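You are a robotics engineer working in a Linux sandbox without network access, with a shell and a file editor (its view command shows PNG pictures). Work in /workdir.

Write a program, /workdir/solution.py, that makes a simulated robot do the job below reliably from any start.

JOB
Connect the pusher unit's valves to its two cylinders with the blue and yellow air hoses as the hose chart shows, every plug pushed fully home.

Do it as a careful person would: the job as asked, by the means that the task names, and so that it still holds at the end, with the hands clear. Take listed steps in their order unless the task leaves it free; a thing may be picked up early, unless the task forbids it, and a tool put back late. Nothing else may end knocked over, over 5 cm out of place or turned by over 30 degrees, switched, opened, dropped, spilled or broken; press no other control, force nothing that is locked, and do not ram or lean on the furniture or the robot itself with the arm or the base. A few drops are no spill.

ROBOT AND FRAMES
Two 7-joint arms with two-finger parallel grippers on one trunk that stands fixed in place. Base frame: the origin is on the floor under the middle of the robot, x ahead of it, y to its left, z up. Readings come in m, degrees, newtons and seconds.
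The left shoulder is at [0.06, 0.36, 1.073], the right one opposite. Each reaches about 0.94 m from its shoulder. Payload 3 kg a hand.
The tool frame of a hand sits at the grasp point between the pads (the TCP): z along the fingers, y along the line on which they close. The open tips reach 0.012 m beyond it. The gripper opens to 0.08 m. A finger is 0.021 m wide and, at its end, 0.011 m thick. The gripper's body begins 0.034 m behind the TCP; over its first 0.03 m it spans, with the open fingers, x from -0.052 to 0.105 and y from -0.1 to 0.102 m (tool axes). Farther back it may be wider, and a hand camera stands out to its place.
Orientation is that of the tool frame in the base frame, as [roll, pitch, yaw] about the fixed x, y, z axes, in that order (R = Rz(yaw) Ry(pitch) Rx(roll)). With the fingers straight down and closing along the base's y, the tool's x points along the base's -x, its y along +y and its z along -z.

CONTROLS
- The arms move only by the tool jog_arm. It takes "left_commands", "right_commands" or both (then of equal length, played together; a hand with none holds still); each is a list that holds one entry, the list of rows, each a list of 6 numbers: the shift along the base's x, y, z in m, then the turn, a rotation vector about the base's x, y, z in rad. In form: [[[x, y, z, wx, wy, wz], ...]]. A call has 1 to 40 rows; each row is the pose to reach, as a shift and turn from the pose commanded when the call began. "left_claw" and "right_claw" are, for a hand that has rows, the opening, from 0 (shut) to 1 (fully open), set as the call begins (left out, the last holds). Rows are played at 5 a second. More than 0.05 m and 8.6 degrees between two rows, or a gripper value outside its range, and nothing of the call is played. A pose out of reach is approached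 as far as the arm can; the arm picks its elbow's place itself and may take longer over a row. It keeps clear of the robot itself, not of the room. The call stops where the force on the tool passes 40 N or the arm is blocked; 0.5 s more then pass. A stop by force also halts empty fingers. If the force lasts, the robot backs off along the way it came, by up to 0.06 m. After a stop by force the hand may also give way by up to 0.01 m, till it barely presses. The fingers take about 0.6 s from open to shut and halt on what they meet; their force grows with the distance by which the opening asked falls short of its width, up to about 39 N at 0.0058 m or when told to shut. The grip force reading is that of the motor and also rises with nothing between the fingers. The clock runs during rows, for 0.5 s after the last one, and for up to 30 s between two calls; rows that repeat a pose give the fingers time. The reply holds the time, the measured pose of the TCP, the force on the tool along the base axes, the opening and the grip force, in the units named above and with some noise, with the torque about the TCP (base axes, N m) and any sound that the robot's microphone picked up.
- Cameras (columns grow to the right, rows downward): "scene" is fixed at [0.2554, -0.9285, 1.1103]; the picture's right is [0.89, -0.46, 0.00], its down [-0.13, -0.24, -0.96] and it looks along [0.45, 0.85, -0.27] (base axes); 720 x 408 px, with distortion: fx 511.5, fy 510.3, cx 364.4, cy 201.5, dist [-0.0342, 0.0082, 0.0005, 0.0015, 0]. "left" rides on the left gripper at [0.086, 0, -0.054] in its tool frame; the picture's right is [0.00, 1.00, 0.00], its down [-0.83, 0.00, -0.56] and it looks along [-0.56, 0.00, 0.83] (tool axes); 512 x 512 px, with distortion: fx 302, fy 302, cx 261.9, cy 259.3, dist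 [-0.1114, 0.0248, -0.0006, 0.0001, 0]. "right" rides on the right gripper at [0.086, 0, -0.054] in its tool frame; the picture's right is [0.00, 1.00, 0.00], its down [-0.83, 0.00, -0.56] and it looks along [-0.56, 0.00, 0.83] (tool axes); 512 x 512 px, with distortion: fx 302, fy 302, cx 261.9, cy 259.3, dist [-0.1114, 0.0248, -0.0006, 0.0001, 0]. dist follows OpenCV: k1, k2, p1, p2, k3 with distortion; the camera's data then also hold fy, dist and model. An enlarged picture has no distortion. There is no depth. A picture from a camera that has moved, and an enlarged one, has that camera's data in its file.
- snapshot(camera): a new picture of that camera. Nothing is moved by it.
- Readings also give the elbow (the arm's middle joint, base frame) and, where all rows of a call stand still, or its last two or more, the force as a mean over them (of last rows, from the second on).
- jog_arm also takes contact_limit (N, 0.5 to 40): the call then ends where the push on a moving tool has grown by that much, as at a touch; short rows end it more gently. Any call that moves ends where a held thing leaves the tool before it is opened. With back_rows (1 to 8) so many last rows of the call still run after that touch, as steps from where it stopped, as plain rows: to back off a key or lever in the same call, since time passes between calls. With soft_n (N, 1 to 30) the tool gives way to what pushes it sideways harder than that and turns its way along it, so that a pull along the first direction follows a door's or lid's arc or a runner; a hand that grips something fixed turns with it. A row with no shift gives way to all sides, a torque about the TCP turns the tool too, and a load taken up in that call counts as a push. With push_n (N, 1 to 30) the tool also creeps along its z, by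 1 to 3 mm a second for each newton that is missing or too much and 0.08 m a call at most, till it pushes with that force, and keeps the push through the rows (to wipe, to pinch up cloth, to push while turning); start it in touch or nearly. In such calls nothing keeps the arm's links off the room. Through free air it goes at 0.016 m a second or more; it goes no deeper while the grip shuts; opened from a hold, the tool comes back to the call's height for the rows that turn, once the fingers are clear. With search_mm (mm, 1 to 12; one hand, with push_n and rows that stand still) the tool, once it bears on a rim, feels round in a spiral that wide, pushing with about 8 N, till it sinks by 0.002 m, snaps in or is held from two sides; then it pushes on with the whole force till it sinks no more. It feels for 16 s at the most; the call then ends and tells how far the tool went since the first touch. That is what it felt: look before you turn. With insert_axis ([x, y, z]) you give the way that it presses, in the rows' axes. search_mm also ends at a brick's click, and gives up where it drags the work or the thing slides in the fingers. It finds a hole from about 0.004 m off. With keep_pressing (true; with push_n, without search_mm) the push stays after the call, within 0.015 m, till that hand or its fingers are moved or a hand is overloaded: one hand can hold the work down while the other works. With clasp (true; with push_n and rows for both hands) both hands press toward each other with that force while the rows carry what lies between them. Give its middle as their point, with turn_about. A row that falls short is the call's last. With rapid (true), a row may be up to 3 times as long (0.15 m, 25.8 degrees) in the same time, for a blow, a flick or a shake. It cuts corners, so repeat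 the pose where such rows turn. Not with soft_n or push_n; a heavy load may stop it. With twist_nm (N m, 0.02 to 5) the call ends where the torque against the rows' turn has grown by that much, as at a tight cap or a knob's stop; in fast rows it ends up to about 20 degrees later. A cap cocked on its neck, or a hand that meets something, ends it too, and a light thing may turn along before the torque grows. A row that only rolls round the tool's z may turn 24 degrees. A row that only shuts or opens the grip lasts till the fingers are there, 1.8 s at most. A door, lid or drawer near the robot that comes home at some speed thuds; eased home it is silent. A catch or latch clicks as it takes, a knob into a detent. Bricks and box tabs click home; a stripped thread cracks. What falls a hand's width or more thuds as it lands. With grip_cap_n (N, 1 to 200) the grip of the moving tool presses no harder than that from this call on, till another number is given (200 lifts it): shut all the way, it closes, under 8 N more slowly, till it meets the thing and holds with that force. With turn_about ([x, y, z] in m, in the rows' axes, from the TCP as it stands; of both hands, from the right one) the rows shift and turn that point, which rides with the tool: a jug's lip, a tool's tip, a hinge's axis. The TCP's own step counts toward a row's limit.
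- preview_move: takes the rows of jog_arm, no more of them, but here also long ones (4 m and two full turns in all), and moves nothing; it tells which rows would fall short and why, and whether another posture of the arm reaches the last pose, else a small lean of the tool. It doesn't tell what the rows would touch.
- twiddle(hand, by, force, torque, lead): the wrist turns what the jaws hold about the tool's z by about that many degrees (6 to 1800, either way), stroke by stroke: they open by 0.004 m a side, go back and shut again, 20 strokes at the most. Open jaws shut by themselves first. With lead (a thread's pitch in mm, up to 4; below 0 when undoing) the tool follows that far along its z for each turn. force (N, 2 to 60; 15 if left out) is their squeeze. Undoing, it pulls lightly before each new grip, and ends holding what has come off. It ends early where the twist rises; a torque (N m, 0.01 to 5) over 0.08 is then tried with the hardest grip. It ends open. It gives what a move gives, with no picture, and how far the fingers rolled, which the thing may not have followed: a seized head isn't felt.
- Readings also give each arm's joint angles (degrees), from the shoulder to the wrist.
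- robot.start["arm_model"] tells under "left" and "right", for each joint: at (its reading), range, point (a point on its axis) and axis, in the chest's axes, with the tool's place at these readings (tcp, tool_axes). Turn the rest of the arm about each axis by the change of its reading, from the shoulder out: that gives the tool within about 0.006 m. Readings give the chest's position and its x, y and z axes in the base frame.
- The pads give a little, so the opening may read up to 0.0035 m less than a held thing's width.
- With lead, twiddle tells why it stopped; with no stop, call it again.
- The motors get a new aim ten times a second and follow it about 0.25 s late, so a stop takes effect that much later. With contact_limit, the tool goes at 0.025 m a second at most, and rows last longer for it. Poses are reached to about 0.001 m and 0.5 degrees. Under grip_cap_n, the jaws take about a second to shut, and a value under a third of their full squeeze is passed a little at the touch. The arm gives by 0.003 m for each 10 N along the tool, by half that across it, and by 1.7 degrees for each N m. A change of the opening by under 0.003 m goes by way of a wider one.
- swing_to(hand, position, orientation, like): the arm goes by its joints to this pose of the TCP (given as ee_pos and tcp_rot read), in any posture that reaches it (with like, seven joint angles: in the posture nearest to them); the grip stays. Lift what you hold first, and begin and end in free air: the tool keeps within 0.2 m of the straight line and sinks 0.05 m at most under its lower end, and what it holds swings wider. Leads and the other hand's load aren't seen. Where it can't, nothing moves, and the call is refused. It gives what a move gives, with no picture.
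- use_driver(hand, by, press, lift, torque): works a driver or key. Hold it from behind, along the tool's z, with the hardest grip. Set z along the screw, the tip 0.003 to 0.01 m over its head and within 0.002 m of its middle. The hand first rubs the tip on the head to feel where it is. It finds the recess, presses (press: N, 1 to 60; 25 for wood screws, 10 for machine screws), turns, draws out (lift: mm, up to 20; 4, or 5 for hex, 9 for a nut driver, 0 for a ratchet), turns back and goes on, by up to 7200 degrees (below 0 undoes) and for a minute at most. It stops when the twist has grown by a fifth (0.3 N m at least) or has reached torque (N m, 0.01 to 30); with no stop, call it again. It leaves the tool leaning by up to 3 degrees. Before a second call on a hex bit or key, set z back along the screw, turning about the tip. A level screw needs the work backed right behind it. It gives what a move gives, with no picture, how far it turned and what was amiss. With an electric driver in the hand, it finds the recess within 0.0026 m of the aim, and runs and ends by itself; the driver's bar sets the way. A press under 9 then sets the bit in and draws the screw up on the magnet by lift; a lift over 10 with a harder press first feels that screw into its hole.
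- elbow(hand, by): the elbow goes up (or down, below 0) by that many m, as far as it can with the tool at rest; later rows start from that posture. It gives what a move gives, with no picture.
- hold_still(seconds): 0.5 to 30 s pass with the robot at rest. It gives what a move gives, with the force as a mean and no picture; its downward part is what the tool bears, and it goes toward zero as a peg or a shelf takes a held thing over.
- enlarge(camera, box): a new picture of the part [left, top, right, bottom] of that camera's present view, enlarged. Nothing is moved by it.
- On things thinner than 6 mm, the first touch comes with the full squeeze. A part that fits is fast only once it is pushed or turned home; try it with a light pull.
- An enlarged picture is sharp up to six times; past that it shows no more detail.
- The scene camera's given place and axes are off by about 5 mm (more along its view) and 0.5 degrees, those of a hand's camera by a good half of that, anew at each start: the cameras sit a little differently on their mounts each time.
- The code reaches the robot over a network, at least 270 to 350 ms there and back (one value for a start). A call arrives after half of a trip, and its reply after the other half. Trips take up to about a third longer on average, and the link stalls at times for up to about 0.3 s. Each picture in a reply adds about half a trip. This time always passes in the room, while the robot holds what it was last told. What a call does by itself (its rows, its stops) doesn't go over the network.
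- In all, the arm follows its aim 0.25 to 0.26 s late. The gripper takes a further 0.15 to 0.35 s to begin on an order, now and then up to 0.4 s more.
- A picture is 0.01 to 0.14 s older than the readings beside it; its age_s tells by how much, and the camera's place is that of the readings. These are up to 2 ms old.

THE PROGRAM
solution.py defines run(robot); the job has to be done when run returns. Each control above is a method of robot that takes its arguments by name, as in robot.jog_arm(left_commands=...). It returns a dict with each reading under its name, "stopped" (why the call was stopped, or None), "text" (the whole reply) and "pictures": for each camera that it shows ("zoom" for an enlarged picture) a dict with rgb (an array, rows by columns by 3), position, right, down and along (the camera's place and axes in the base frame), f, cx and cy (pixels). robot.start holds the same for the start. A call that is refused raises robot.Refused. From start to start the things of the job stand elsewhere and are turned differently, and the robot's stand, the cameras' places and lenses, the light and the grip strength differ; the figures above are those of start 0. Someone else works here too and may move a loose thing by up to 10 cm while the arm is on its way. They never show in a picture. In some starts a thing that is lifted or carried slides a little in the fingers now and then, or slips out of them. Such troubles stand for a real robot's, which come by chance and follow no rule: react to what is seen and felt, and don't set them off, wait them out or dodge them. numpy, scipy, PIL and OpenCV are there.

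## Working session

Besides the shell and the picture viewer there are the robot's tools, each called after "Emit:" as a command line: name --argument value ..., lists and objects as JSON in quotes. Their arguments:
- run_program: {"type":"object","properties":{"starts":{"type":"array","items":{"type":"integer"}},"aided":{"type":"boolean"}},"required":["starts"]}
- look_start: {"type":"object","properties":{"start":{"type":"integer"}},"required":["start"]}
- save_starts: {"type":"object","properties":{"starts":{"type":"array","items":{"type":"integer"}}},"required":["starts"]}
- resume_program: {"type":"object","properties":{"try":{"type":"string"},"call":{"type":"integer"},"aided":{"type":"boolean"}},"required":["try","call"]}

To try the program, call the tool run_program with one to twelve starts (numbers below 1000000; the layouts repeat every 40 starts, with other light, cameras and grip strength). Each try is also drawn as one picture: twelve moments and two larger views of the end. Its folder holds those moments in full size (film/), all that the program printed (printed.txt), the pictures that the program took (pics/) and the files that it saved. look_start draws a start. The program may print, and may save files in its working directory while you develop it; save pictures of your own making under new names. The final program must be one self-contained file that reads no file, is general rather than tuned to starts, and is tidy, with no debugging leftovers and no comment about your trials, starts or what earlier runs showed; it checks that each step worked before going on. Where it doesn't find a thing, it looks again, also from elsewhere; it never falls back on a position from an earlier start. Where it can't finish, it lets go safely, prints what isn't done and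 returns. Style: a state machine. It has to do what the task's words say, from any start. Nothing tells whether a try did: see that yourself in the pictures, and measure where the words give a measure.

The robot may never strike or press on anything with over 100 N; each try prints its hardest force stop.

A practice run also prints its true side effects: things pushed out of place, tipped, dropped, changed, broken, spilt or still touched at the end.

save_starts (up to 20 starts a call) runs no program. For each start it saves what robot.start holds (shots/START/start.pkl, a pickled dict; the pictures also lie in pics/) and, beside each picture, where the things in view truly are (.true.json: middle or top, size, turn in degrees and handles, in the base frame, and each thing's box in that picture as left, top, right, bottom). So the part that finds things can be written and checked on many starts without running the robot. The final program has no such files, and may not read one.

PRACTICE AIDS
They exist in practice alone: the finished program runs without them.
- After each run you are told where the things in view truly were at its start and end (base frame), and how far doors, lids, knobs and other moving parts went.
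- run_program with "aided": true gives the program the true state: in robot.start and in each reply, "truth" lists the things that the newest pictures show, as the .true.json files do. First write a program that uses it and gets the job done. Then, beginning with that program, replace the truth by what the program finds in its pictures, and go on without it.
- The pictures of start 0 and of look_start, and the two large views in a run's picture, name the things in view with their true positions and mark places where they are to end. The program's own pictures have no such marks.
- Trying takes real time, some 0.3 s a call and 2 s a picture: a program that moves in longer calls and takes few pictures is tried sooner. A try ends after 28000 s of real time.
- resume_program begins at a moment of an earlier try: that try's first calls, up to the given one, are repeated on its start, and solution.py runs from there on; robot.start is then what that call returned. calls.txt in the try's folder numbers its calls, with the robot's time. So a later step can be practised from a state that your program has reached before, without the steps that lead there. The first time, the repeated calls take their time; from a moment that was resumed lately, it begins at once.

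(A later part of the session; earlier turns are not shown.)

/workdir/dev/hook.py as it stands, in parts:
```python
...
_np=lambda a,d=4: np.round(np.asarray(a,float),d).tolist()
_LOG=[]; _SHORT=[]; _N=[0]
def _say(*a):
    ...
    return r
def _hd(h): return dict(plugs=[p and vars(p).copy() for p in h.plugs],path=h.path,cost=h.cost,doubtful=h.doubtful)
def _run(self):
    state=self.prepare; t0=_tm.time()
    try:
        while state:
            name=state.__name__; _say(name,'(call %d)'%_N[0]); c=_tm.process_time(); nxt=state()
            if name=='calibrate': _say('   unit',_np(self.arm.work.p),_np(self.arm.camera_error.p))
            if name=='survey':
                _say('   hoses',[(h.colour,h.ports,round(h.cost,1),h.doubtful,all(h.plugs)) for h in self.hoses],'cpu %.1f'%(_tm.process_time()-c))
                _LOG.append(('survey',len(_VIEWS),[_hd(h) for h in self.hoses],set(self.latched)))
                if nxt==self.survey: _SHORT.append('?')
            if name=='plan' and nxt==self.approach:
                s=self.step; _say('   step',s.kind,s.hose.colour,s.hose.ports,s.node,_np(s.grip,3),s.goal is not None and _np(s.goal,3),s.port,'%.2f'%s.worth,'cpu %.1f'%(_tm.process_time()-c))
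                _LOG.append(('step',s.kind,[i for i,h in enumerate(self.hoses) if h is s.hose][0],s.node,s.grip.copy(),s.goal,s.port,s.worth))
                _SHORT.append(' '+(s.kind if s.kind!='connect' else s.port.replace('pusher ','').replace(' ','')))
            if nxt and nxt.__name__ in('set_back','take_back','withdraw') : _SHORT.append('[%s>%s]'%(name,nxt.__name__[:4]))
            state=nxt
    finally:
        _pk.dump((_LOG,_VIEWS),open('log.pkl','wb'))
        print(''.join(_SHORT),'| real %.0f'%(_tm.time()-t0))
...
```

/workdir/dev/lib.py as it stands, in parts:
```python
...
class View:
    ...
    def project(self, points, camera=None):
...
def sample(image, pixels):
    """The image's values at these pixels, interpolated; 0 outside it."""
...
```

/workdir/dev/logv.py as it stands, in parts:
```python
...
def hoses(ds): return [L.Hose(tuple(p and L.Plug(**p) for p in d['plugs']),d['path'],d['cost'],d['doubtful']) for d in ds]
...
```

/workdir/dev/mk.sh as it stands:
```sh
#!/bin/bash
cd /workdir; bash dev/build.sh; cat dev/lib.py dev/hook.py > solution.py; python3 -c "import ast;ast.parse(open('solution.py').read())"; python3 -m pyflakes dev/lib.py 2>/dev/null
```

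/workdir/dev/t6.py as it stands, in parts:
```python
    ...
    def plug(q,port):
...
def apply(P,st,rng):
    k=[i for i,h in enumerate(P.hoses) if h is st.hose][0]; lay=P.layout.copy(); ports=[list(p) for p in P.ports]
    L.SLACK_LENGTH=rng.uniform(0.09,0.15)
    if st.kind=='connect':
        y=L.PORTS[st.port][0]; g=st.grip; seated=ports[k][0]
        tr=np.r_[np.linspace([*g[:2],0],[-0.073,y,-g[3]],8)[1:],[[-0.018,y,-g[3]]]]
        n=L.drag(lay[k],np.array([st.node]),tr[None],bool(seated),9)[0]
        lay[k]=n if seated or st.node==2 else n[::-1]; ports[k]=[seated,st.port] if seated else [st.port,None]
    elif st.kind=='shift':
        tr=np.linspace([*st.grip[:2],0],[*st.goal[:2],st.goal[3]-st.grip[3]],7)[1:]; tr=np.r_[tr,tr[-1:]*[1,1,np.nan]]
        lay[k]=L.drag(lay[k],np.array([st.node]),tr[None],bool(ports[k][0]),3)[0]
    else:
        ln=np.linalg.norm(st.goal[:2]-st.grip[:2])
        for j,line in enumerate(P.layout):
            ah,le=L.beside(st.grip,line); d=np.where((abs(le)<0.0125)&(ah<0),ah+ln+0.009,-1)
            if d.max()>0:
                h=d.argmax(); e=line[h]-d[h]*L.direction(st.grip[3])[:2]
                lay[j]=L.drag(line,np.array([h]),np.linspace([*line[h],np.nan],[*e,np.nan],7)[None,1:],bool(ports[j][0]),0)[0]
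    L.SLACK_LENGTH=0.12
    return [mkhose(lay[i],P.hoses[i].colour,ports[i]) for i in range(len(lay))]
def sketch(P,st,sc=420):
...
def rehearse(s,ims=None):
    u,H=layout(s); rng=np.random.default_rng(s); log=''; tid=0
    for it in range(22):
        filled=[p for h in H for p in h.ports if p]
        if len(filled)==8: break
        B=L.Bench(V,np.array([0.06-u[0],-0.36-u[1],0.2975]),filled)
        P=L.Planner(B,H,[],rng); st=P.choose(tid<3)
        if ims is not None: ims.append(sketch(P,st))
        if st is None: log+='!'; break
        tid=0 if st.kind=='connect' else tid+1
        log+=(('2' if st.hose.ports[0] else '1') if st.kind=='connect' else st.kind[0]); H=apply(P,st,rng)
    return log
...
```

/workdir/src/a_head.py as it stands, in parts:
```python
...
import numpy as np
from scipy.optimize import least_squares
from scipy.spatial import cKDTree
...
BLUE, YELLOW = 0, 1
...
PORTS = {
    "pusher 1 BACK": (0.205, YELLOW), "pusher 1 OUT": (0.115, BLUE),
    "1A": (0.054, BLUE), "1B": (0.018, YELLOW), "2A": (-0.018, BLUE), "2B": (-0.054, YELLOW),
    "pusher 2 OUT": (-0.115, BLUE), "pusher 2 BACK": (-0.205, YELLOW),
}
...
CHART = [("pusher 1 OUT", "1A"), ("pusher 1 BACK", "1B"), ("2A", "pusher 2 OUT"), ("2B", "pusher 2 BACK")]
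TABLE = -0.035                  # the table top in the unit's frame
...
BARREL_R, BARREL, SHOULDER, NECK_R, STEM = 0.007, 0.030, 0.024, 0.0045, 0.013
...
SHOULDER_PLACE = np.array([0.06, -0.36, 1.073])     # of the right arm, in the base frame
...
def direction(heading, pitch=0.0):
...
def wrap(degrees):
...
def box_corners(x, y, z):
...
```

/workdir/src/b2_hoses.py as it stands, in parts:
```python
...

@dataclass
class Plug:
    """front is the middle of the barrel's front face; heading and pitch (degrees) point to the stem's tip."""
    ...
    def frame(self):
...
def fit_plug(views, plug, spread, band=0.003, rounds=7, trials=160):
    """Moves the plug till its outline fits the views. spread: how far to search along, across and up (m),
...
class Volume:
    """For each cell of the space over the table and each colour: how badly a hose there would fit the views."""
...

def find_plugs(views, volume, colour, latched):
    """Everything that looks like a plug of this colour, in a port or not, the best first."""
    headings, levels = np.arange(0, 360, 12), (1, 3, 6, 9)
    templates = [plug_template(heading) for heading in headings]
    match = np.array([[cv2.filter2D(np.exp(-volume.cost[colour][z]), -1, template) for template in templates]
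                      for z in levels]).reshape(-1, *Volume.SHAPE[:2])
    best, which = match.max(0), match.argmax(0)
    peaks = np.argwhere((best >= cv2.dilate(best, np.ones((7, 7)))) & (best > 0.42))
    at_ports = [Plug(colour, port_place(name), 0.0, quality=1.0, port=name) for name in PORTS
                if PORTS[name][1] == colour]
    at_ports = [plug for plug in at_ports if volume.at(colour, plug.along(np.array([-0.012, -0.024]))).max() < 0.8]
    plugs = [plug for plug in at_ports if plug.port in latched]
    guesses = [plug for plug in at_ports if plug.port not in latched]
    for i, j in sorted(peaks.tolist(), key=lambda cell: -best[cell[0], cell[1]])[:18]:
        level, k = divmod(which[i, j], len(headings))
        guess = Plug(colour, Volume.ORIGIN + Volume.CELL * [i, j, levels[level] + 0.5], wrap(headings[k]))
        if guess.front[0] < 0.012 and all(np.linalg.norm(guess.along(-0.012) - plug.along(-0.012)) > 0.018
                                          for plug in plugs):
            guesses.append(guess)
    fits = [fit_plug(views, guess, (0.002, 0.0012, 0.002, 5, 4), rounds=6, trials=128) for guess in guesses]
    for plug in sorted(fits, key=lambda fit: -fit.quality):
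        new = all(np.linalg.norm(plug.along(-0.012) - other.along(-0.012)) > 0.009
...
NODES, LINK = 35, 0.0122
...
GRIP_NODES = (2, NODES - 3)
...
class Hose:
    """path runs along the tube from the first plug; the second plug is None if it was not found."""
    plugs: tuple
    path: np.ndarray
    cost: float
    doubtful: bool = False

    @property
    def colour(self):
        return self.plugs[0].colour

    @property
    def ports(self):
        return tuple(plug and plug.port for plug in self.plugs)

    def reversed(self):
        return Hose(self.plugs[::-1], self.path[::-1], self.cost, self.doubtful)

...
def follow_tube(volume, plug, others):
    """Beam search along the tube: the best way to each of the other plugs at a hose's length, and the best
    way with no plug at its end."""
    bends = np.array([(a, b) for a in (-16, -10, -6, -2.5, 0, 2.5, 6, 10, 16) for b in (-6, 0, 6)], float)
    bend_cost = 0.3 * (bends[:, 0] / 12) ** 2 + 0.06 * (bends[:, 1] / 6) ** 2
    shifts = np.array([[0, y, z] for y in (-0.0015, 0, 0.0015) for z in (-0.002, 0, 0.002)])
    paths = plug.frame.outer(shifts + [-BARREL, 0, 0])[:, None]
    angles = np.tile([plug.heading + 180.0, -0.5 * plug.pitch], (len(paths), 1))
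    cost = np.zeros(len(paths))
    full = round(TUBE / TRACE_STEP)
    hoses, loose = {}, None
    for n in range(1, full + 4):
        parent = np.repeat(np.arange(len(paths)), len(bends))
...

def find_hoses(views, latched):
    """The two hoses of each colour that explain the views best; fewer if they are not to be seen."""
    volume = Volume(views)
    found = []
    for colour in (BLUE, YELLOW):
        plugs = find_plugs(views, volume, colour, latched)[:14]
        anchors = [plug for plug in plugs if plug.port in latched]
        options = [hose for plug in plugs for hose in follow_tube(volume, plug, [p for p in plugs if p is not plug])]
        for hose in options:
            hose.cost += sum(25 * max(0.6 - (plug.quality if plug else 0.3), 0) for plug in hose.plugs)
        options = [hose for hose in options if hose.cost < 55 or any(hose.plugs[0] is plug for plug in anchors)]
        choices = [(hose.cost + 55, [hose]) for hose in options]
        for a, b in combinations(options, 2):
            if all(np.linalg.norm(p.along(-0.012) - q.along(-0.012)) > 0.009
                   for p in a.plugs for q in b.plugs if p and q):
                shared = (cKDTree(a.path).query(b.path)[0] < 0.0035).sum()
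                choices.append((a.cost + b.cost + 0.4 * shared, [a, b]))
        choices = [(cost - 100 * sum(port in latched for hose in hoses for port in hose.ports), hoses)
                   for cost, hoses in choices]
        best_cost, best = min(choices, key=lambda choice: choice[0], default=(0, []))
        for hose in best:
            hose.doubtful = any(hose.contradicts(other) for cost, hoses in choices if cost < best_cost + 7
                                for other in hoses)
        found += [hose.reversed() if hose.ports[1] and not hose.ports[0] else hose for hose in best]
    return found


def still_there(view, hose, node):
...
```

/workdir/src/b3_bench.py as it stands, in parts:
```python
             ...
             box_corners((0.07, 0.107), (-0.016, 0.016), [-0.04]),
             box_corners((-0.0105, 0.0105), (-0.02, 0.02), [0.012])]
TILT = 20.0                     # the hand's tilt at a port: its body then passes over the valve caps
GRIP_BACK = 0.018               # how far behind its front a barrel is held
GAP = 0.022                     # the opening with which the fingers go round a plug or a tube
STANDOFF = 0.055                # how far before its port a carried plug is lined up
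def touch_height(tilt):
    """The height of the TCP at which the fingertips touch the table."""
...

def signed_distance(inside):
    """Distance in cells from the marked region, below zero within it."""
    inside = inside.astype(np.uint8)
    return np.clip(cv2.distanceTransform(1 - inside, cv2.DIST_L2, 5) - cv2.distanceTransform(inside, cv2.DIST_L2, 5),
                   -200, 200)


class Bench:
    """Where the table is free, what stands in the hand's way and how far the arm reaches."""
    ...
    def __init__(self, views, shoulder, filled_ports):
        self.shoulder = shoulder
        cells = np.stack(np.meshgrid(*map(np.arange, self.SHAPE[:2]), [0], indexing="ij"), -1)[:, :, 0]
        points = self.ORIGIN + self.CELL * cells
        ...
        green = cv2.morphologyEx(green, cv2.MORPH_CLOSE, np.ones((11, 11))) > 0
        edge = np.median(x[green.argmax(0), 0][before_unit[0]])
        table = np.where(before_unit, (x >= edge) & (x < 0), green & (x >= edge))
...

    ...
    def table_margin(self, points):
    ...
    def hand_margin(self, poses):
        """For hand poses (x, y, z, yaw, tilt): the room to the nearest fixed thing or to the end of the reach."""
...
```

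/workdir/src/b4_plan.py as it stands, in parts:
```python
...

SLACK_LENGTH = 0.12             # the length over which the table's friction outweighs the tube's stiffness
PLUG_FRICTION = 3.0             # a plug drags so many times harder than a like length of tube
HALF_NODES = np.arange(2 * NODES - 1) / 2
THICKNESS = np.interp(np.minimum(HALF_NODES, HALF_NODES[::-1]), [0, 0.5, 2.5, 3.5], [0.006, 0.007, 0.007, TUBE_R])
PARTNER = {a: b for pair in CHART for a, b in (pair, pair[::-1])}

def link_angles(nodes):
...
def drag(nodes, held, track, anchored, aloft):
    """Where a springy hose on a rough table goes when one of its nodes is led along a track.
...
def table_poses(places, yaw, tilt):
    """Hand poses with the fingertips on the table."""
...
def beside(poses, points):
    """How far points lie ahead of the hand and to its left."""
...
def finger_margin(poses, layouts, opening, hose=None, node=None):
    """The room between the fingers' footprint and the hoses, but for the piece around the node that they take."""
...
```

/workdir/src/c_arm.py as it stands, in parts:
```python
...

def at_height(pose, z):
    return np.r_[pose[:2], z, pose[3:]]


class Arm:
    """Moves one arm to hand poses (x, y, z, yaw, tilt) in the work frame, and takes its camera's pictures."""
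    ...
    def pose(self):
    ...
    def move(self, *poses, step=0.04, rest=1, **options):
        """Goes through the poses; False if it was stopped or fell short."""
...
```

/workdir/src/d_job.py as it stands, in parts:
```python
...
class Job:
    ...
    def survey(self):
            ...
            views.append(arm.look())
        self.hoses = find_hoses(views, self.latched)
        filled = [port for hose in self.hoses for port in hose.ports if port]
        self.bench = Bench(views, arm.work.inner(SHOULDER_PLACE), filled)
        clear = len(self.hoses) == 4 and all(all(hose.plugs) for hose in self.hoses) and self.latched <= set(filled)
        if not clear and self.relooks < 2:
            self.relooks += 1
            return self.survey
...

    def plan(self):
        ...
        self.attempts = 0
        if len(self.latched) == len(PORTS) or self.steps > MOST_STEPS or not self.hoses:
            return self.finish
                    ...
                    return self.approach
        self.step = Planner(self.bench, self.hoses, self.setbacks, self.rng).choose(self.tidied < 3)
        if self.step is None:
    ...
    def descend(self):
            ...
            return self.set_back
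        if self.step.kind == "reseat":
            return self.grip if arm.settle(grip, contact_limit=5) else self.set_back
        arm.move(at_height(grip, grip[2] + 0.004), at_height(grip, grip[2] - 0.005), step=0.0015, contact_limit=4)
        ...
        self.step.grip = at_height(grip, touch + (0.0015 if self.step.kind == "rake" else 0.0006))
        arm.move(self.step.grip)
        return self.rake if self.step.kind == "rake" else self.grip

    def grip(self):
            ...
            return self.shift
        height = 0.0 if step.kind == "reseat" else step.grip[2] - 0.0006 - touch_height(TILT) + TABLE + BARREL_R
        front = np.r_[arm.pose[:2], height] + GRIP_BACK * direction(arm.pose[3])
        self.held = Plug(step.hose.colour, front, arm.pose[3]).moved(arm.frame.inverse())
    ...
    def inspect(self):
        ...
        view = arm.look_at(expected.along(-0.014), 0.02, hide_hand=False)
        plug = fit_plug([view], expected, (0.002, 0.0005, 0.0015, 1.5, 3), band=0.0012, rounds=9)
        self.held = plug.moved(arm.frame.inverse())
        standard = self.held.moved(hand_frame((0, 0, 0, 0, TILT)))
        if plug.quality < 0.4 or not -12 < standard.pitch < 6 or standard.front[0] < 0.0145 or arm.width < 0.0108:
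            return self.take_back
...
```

```bash
cd /workdir; python3 - <<'E'
p='/workdir/src/b4_plan.py'; s=open(p).read()
s=s.replace('SLACK_LENGTH = 0.12 ','SLACK_LENGTH = 0.15 ').replace('PLUG_FRICTION = 3.0','PLUG_FRICTION = 6.0')
a=s.index('@dataclass\nclass Step')
s=s[:a]+'''def touching(line, other):
    """From 0 to 1: whether two lines of nodes cross or lie against each other."""
    gaps = line[..., :, None, :].astype(np.float32) - other[..., None, :, :].astype(np.float32)
    return np.clip((0.015 - np.sqrt(np.einsum("...k,...k", gaps, gaps).min((-1, -2)))) / 0.006, 0, 1)


def pushed(before, after):
    """How far the ends of a hose were pushed ahead, which is less sure than pulling."""
    outward = (before[[0, -1]] - before[[3, -4]]) / (3 * LINK)
    return np.maximum(((after - before)[..., [0, -1], :] * outward).sum(-1), 0)


def side_of(port):
    """1 for the left half of the unit, -1 for the right."""
    return np.sign(PORTS[port][0])


@dataclass
class Step:
    """The fingers go down at grip, to a node of the hose. They then bring its plug to the port (connect),
    carry the node to the goal (shift) or sweep, shut, along the table to the goal (rake)."""
    kind: str
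    hose: Hose
    node: int
    grip: np.ndarray
    goal: np.ndarray = None
    port: str = None
    worth: float = 0.0


class Planner:
    """Weighs each possible step by the layout that it would leave.

    A good layout has one hose of each colour before either half of the unit, apart from the others and from the
    table's edge, with room for the fingers at its plugs. Nothing then has to be drawn out from under a loop.
    """

    def __init__(self, bench, hoses, setbacks, rng):
        self.bench, self.hoses, self.setbacks, self.rng = bench, hoses, setbacks, rng
        nodes = np.array([hose.nodes() for hose in hoses])
        self.layout, self.heights = nodes[..., :2], nodes[..., 2]
        self.lying = self.heights < TABLE + 0.016
        self.ports = [hose.ports for hose in hoses]
        self.trouble_now = self.trouble(self.layout[None], self.ports)[0]
        self.stuck = [hose.doubtful or not all(hose.plugs) for hose in hoses]

    def grip_margin(self, poses, layouts, hose, node):
        return np.minimum.reduce([self.bench.hand_margin(poses), self.bench.table_margin(poses) - 0.006,
                                  finger_margin(poses, layouts, GAP, hose, node)])

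    @staticmethod
    def plug_poses(nodes, node, port):
        """The grip on a plug. If the other end is in a port, the yaw is counted along the hose, so that turning
        the hand back to 0 makes a plain loop to the partner port."""
        angles = np.degrees(link_angles(nodes))
        if port:
            yaw = angles[:, -1] - angles[:, 0] + 180 * np.sign(PORTS[PARTNER[port]][0] - PORTS[port][0])
        else:
            yaw = wrap(angles[:, 0] + 180 if node == GRIP_NODES[0] else angles[:, -1])
        return table_poses(nodes[:, node], yaw, TILT)

    def hose_trouble(self, layouts, k, seated):
        """About how many steps of tidying an unfinished hose needs, if it is to serve the left half or the right."""
        nodes = layouts[:, k]
        margins = np.array([self.grip_margin(self.plug_poses(nodes, node, seated), layouts, k, node)
                            for node in GRIP_NODES[bool(seated):]])
        needs = 0.5 - 0.5 * np.tanh((margins - 0.002) / 0.009) + np.clip(-7 * margins, 0, 1.5)
        brink = np.maximum(self.bench.edge + 0.055 - nodes[..., 0].min(1), 0) / 0.03
        astray = 2 * np.maximum(0.005 - self.bench.table_margin(nodes[:, 4 * bool(seated):]), 0).sum(1)
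        common = astray + brink * np.minimum(brink, 2) * (0.4 if seated else 1.0)
        troubles = []
        for side in (1, -1):
            inner = np.argmin(side * nodes[:, GRIP_NODES[bool(seated):], 1], axis=1)
            need = 0.5 * (np.take_along_axis(needs, inner[None], 0)[0] + needs.sum(0))
            across = 7 * np.maximum((-side * nodes[..., 1]).max(1) - 0.07, 0)
            troubles.append(common + need + across + (np.inf if seated and side != side_of(seated) else 0))
        return troubles

    def trouble(self, layouts, ports):
        total = np.zeros(len(layouts))
        for colour in (BLUE, YELLOW):
            options = [[0 if side == side_of(ends[0]) else np.inf for side in (1, -1)] if all(ends)
                       else self.hose_trouble(layouts, k, ends[0])
                       for k, ends in enumerate(ports) if self.hoses[k].colour == colour] + [[0, 0]] * 2
            total += np.minimum(np.minimum(options[0][0] + options[1][1], options[0][1] + options[1][0]), 50)
        for i, j in combinations(range(len(ports)), 2):
            if not (all(ports[i]) and all(ports[j])):
                total += 0.25 * touching(layouts[:, i], layouts[:, j])
        return total

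    def failures(self, kind, poses):
        """How often a step of this kind has gone wrong at these places."""
        return sum((np.linalg.norm(poses[..., :2] - step.grip[:2], axis=-1) < 0.015) * 1.0
                   for step in self.setbacks if step.kind == kind) + np.zeros(poses.shape[:-1])

    def connections(self):
        filled = {port for ends in self.ports for port in ends}
        for k, hose in enumerate(self.hoses):
            seated = hose.ports[0]
            if seated:
                ports = [] if hose.doubtful or PARTNER[seated] in filled else [PARTNER[seated]]
            else:
                ports = [port for pair in CHART for port in pair
                         if PORTS[port][1] == hose.colour and not filled & set(pair)]
            for end, node in enumerate(GRIP_NODES):
                if not hose.plugs[end] or hose.ports[end] or not ports:
                    continue
                grip = self.plug_poses(self.layout[None, k], node, seated)[0]
                if not self.lying[k, node] or self.failures("connect", grip) > 1:
                    self.stuck[k] = True
                elif self.grip_margin(grip[None], self.layout[None], k, node)[0] > 0:
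                    yield from (self.connection(k, node, grip, port) for port in ports)

    def connection(self, k, node, grip, port):
        hose, line = self.hoses[k], self.layout[k]
        seated, y = hose.ports[0], PORTS[port][0]
        track = np.linspace([*grip[:2], 0], [-STANDOFF - GRIP_BACK, y, -grip[3]], 9)[1:]
        track = np.r_[track, [[-GRIP_BACK, y, -grip[3]]]]
        nodes = drag(line, np.array([node]), track[None], bool(seated), 14)[0]
        layout, ports = self.layout.copy(), list(self.ports)
        layout[k] = nodes if seated or node == GRIP_NODES[0] else nodes[::-1]
        ports[k] = (seated, port) if seated else (port, None)
        scooped = sum(chance * (0.4 if all(other.ports) else 1.5) * (1 if seated or abs(at - node) < 22 else 0.3)
                      for at, other, chance in hose.burdens)
        risk = (scooped + 4 * pushed(line, nodes)[int(node == GRIP_NODES[0])] + 0.5 * self.failures("connect", grip)
                + 0.5 * np.linalg.norm(track[-1, :2] - grip[:2]))
        worth = (1.0 if seated else 1.3) + self.trouble_now - self.trouble(layout[None], ports)[0] - risk
        return Step("connect", hose, node, grip, port=port, worth=worth)

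    def best(self, kind, k, nodes, grips, goals, layouts, risk):
        """The best of these ways to tidy; k and nodes tell where each one takes hold."""
        moved = np.linalg.norm(layouts - self.layout, axis=-1)
        anchors = np.array([bool(ends[0]) for ends in self.ports])
        kink = np.degrees(np.abs(np.diff(link_angles(layouts) - link_angles(self.layout), axis=-1))).max((1, 2))
        freed = np.clip(moved[:, self.stuck][..., GRIP_NODES].max((1, 2), initial=0) / 0.05, 0, 1)
        risk = (risk + 0.5 * self.failures(kind, grips) + 0.03 * np.maximum(kink - 12, 0)
                + 0.6 * np.linalg.norm(goals[:, :2] - grips[:, :2], axis=1) + np.abs(goals[:, 3] - grips[:, 3]) / 500
                + 300 * moved[:, anchors, :4].max((1, 2), initial=0))
        worth = self.trouble_now - self.trouble(layouts, self.ports) + 0.8 * freed - risk
        i = np.argmax(worth)
        return Step(kind, self.hoses[k[i]], nodes[i], grips[i], goals[i], worth=worth[i])

    def holds(self, k):
        """The nodes of a hose that can be gripped, with the hand's poses there; its plugs come up more often."""
        hose, line = self.hoses[k], self.layout[k]
        last = NODES - 6 if all(hose.plugs) else min(len(hose.path) // 2, NODES - 6)
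        holds = [(node, 0.0) for node in range(8 if hose.ports[0] else 6, last)]
        holds += [(node, tilt) for node, plug in zip(GRIP_NODES, hose.plugs) if plug and not plug.port
                  for tilt in (0.0, TILT)] * 5
        nodes, tilts = np.repeat(np.reshape(holds, (-1, 2)), 2, axis=0).T
        nodes = nodes.astype(int)
        along = line[nodes + 1] - line[nodes - 1]
        yaws = wrap(np.degrees(np.arctan2(along[:, 1], along[:, 0])) + 180 * (np.arange(len(nodes)) % 2))
        grips = table_poses(line[nodes], yaws, tilts)
        grips[:, 2] = np.where(self.lying[k, nodes], grips[:, 2], self.heights[k, nodes] + 0.005)
        usable = self.grip_margin(grips, self.layout[None], k, nodes) > np.where(np.isin(nodes, GRIP_NODES), 0, 0.002)
        return nodes[usable], grips[usable]

    def shifts(self, k, count=450):
        """Carries a plug or a piece of tube of hose k to another place."""
        line, seated = self.layout[k], self.ports[k][0]
        nodes, grips = self.holds(k)
        if not len(nodes):
            return
        picks = self.rng.integers(len(nodes), size=8 * count)
        nodes, grips = nodes[picks], grips[picks]
        spread = np.where(self.rng.random((len(picks), 1)) < 0.5, [0.04, 0.05, 0, 25, 0], [0.07, 0.18, 0, 25, 0])
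        goals = at_heights(grips + spread * self.rng.standard_normal(grips.shape), touch_height(grips[:, 4]))
        good = ((self.bench.hand_margin(goals) > 0.002) & (self.bench.table_margin(goals) > 0.02)
                & (goals[:, 0] > self.bench.edge + 0.04))
        if len(self.layout) > 1:
            good &= finger_margin(goals, np.delete(self.layout, k, axis=0)[None], GAP) > 0.002
        if seated:
            good &= np.linalg.norm(goals[:, :2] - line[3], axis=1) < 0.9 * LINK * (nodes - 3)
        nodes, grips, goals = nodes[good][:count], grips[good][:count], goals[good][:count]
        if not len(nodes):
            return
        track = np.linspace(np.c_[grips[:, :2], 0 * nodes], np.c_[goals[:, :2], goals[:, 3] - grips[:, 3]], 5, axis=1)
        track = np.concatenate([track[:, 1:], track[:, -1:] * [1, 1, np.nan]], 1)
        layouts = np.repeat(self.layout[None], len(nodes), 0)
        layouts[:, k] = drag(line, nodes, track, bool(seated), 7)
        lengths = np.c_[nodes, NODES - 1 - nodes] / NODES
        risk = 6 * (pushed(line, layouts[:, k]) * lengths ** 2).sum(1) + 0.15 * ~np.isin(nodes, GRIP_NODES)
        way = np.linspace(grips[:, :2], goals[:, :2], 20, axis=1)
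        above = {id(other): chance for _, other, chance in self.hoses[k].burdens}
        for j, other in enumerate(self.hoses):
            if j != k:
                risk = risk + (0.4 * bool(other.ports[0]) + above.get(id(other), 0)) * touching(way, self.layout[j])
        yield self.best("shift", np.full(len(nodes), k), nodes, grips, goals, layouts, risk)

    def rakes(self, count=250):
        """Sweeps whatever lies in the way of the shut fingers toward the robot."""
        open_hoses = [k for k, ends in enumerate(self.ports) if not all(ends)]
        k, nodes = self.rng.choice(open_hoses, 8 * count), self.rng.integers(4, NODES - 4, 8 * count)
        yaws = self.rng.uniform(-30, 30, len(k))
        ahead = direction(yaws)[:, :2]
        grips = table_poses(self.layout[k, nodes] + self.rng.uniform(0.018, 0.03, (len(k), 1)) * ahead, yaws, TILT)
        lengths = self.rng.uniform(0.05, 0.18, len(k))
        goals = table_poses(grips[:, :2] - lengths[:, None] * ahead, yaws, TILT)
        traced = np.array([NODES if all(hose.plugs) else len(hose.path) // 2 for hose in self.hoses])
        good = (self.lying[k, nodes] & (nodes < traced[k]) & (finger_margin(grips, self.layout[None], 0.0) > 0)
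                & (goals[:, 0] > self.bench.edge + 0.065)
                & (self.bench.hand_margin(np.linspace(grips, goals, 8)).min(0) > 0))
        k, nodes, grips, goals, lengths = (values[good][:count] for values in (k, nodes, grips, goals, lengths))
        layouts = np.repeat(self.layout[None], len(k), 0)
        risk = np.zeros(len(k))
        for j, line in enumerate(self.layout):
            ahead, left = beside(grips, line)
            depth = np.where((np.abs(left) < 0.0125) & (ahead < 0), ahead + lengths[:, None] + 0.009, -1)
            hit = np.flatnonzero(depth.max(1) > 0)
            if all(self.ports[j]):
                risk[hit] += 1.5
            elif len(hit):
                held = depth[hit].argmax(1)
                ends = line[held] - depth[hit, held, None] * direction(grips[hit, 3])[:, :2]
                track = np.linspace(np.c_[line[held], held * np.nan], np.c_[ends, held * np.nan], 5, axis=1)[:, 1:]
                layouts[hit, j] = drag(line, held, track, bool(self.ports[j][0]), 0)
                risk[hit] += np.where((held > 3) & (held < NODES - 4) & self.lying[j, held], 0.15, 1.5)
        if len(k):
            yield self.best("rake", k, nodes, grips, goals, layouts, risk)

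    def choose(self, patient):
        """Tidies first where that is worth a step; without patience it connects whenever it can."""
        connect = max(self.connections(), key=lambda step: step.worth, default=None)
        if connect and not (patient and (self.trouble_now > TIDY_WORTH or any(self.stuck))):
            return connect
        tidying = [step for k, ends in enumerate(self.ports) if not all(ends) for step in self.shifts(k)]
        tidy = max(tidying + list(self.rakes()), key=lambda step: step.worth, default=None)
        return tidy if not connect or tidy and tidy.worth > min(TIDY_WORTH, max(connect.worth, 0.15)) else connect
'''
s=s.replace("PARTNER = {","TIDY_WORTH = 0.5\nPARTNER = {")
s=s.replace("at_heights(","at_height(")
open(p,'w').write(s)

p='/workdir/src/c_arm.py'; s=open(p).read()
s=s.replace('''def at_height(pose, z):
    return np.r_[pose[:2], z, pose[3:]]


''','')
open(p,'w').write(s)

p='/workdir/src/b3_bench.py'; s=open(p).read()
s=s.replace('''def signed_distance''','''def at_height(poses, z):
    poses = np.array(poses, float)
    poses[..., 2] = z
    return poses


def signed_distance''')
s=s.replace("edge = np.median(x[green.argmax(0), 0][before_unit[0]])","self.edge = edge = np.median(x[green.argmax(0), 0][before_unit[0]])")
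s=s.replace("box_corners((-0.0105, 0.0105), (-0.02, 0.02), [0.012])]","box_corners((-0.0105, 0.0105), (-0.022, 0, 0.022), [0.012, -0.008]),\n             box_corners((-0.0105, 0.0105), (-0.036, 0.036), [-0.025])]")
open(p,'w').write(s)

p='/workdir/src/b2_hoses.py'; s=open(p).read()
s=s.replace("    doubtful: bool = False\n","    doubtful: bool = False      # another pairing of the plugs fits the views nearly as well\n    burdens: tuple = ()         # for each crossing: the node, the other hose and the chance that it lies on top\n")
s=s.replace("Hose(self.plugs[::-1], self.path[::-1], self.cost, self.doubtful)","Hose(self.plugs[::-1], self.path[::-1], self.cost, self.doubtful)")
s=s.replace("for a in (-16, -10, -6, -2.5, 0, 2.5, 6, 10, 16)","for a in (-28, -17, -10, -6, -2.5, 0, 2.5, 6, 10, 17, 28)")
s=s.replace("bend_cost = 0.3 * (bends[:, 0] / 12) ** 2","bend_cost = 0.25 * (bends[:, 0] / 12) ** 2")
s=s.replace('''def find_plugs(views, volume, colour, latched):''','''def find_plugs(views, volume, bench, colour, latched):''')
s=s.replace('''    for i, j in sorted(peaks.tolist(), key=lambda cell: -best[cell[0], cell[1]])[:18]:''','''    places = Volume.ORIGIN[:2] + Volume.CELL[:2] * peaks
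    peaks = peaks[(bench.table_margin(places) > -0.008) | (np.abs(places[:, 1]) < 0.3)]
    for i, j in sorted(peaks.tolist(), key=lambda cell: -best[cell[0], cell[1]])[:16]:''')
s=s.replace('''def find_hoses(views, latched):''','''def crossings(views, hose, other):
    """Where the hose crosses the other one, and the chance that it lies underneath."""
    lines = [np.stack([np.interp(np.arange(0, NODES - 1, 0.125), np.arange(NODES), axis) for axis in each.nodes().T], -1)
             for each in (hose, other)]
    gaps, nearest = cKDTree(lines[1][:, :2]).query(lines[0][:, :2])
    for i in np.flatnonzero((gaps < 0.003) & (gaps <= minimum_filter1d(gaps, 41))):
        pieces = [line[max(at - 8, 0):at + 9] for line, at in zip(lines, (i, nearest[i]))]
        evidence = (lines[1][nearest[i], 2] - lines[0][i, 2]) / 0.004
        if hose.colour != other.colour:
            covered = [np.mean([(sample(view.masks[1 - each.colour] - view.masks[each.colour], view.project(piece))).max()
                                for view in views]) for each, piece in zip((hose, other), pieces)]
            evidence += 3 * (covered[0] - covered[1])
        yield i / 8, other, 0.5 + 0.5 * np.tanh(evidence)


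def find_hoses(views, bench, latched):''')
s=s.replace("find_plugs(views, volume, colour, latched)[:14]","find_plugs(views, volume, bench, colour, latched)[:14]")
s=s.replace("if hose.cost < 55 or any(","if hose.cost < 44 or any(")
s=s.replace('''for hose in best]
    return found''','''for hose in best]
    for hose in found:
        hose.burdens = [crossing for other in found if other is not hose for crossing in crossings(views, hose, other)]
    return found''')
open(p,'w').write(s)
p='/workdir/src/a_head.py'; s=open(p).read()
s=s.replace("from scipy.optimize","from scipy.ndimage import minimum_filter1d\nfrom scipy.optimize")
open(p,'w').write(s)

p='/workdir/src/d_job.py'; s=open(p).read()
s=s.replace('''        self.hoses = find_hoses(views, self.latched)
        filled = [port for hose in self.hoses for port in hose.ports if port]
        self.bench = Bench(views, arm.work.inner(SHOULDER_PLACE), filled)
''','''        self.bench = Bench(views, arm.work.inner(SHOULDER_PLACE), self.latched)
        self.hoses = find_hoses(views, self.bench, self.latched)
        filled = [port for hose in self.hoses for port in hose.ports if port]
''')
s=s.replace("if not clear and self.relooks < 2:","if not clear and self.relooks < 1:")
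s=s.replace("choose(self.tidied < 3)","choose(self.tidied < (3 if self.latched else 8))")
s=s.replace('''        if len(self.latched) == len(PORTS) or self.steps > MOST_STEPS or not self.hoses:''','''        if all(set(hose.ports) <= self.latched for hose in self.hoses) or self.steps > MOST_STEPS:''')
s=s.replace('''        if self.step.kind == "reseat":
            return self.grip if''','''        if grip[2] > touch_height(grip[4]) + 0.002:
            return self.grip if''')
s=s.replace('''        plug = fit_plug([view], expected, (0.002, 0.0005, 0.0015, 1.5, 3), band=0.0012, rounds=9)
''','''        plug = fit_held_plug(view, expected)
''')
s=s.replace("if plug.quality < 0.4 or not -12","if plug.quality < 0.35 or not -12")
s=s.replace('''        arm.move(self.step.grip)
''','''        arm.move(self.step.grip, rest=0)
''')
s=s.replace('''        height = 0.0 if step.kind == "reseat" else step.grip[2] - 0.0006 - touch_height(TILT) + TABLE + BARREL_R
''','''        height = 0.0 if step.kind == "reseat" else TABLE + BARREL_R
''')
open(p,'w').write(s)

p='/workdir/dev/hook.py'; s=open(p).read()
s=s.replace("def _hd(h):","""_fith=fit_held_plug
def fit_held_plug(view,plug):
    r=_fith(view,plug)
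    _say('   held: d',_np(1000*plug.frame.inner(r.front),1),'tip',_np(1000*(plug.frame.inner(r.along(STEM))-[STEM,0,0]),1),'dp %.1f q %.2f'%(r.pitch-plug.pitch,r.quality))
    _LOG.append(('fit',len(_VIEWS)-1,vars(plug).copy(),vars(r).copy()))
    return r
MOST_STEPS=24
def _hd(h):""")
s=s.replace("doubtful=h.doubtful)","doubtful=h.doubtful,burdens=[(a,c) for a,_,c in h.burdens])")
s=s.replace("round(h.cost,1)","int(h.cost)")
open(p,'w').write(s)
p='/workdir/dev/t6.py'; s=open(p).read()
s=s.replace("rng.uniform(0.09,0.15)","rng.uniform(0.125,0.18)").replace("L.SLACK_LENGTH=0.12\n","L.SLACK_LENGTH=0.15\n").replace("bool(seated),9)","bool(seated),14)").replace("bool(ports[k][0]),3)","bool(ports[k][0]),7)").replace("P.choose(tid<3)","P.choose(tid<(3 if filled else 8))").replace("range(22)","range(25)")
open(p,'w').write(s)
E
bash dev/mk.sh; python3 dev/t6.py 2 19 21
```

```text
2 s1rss1r112222 31.0
19 ss1r1ss1222r1ss2 39.2
21 ssr11rs122122 31.2
```

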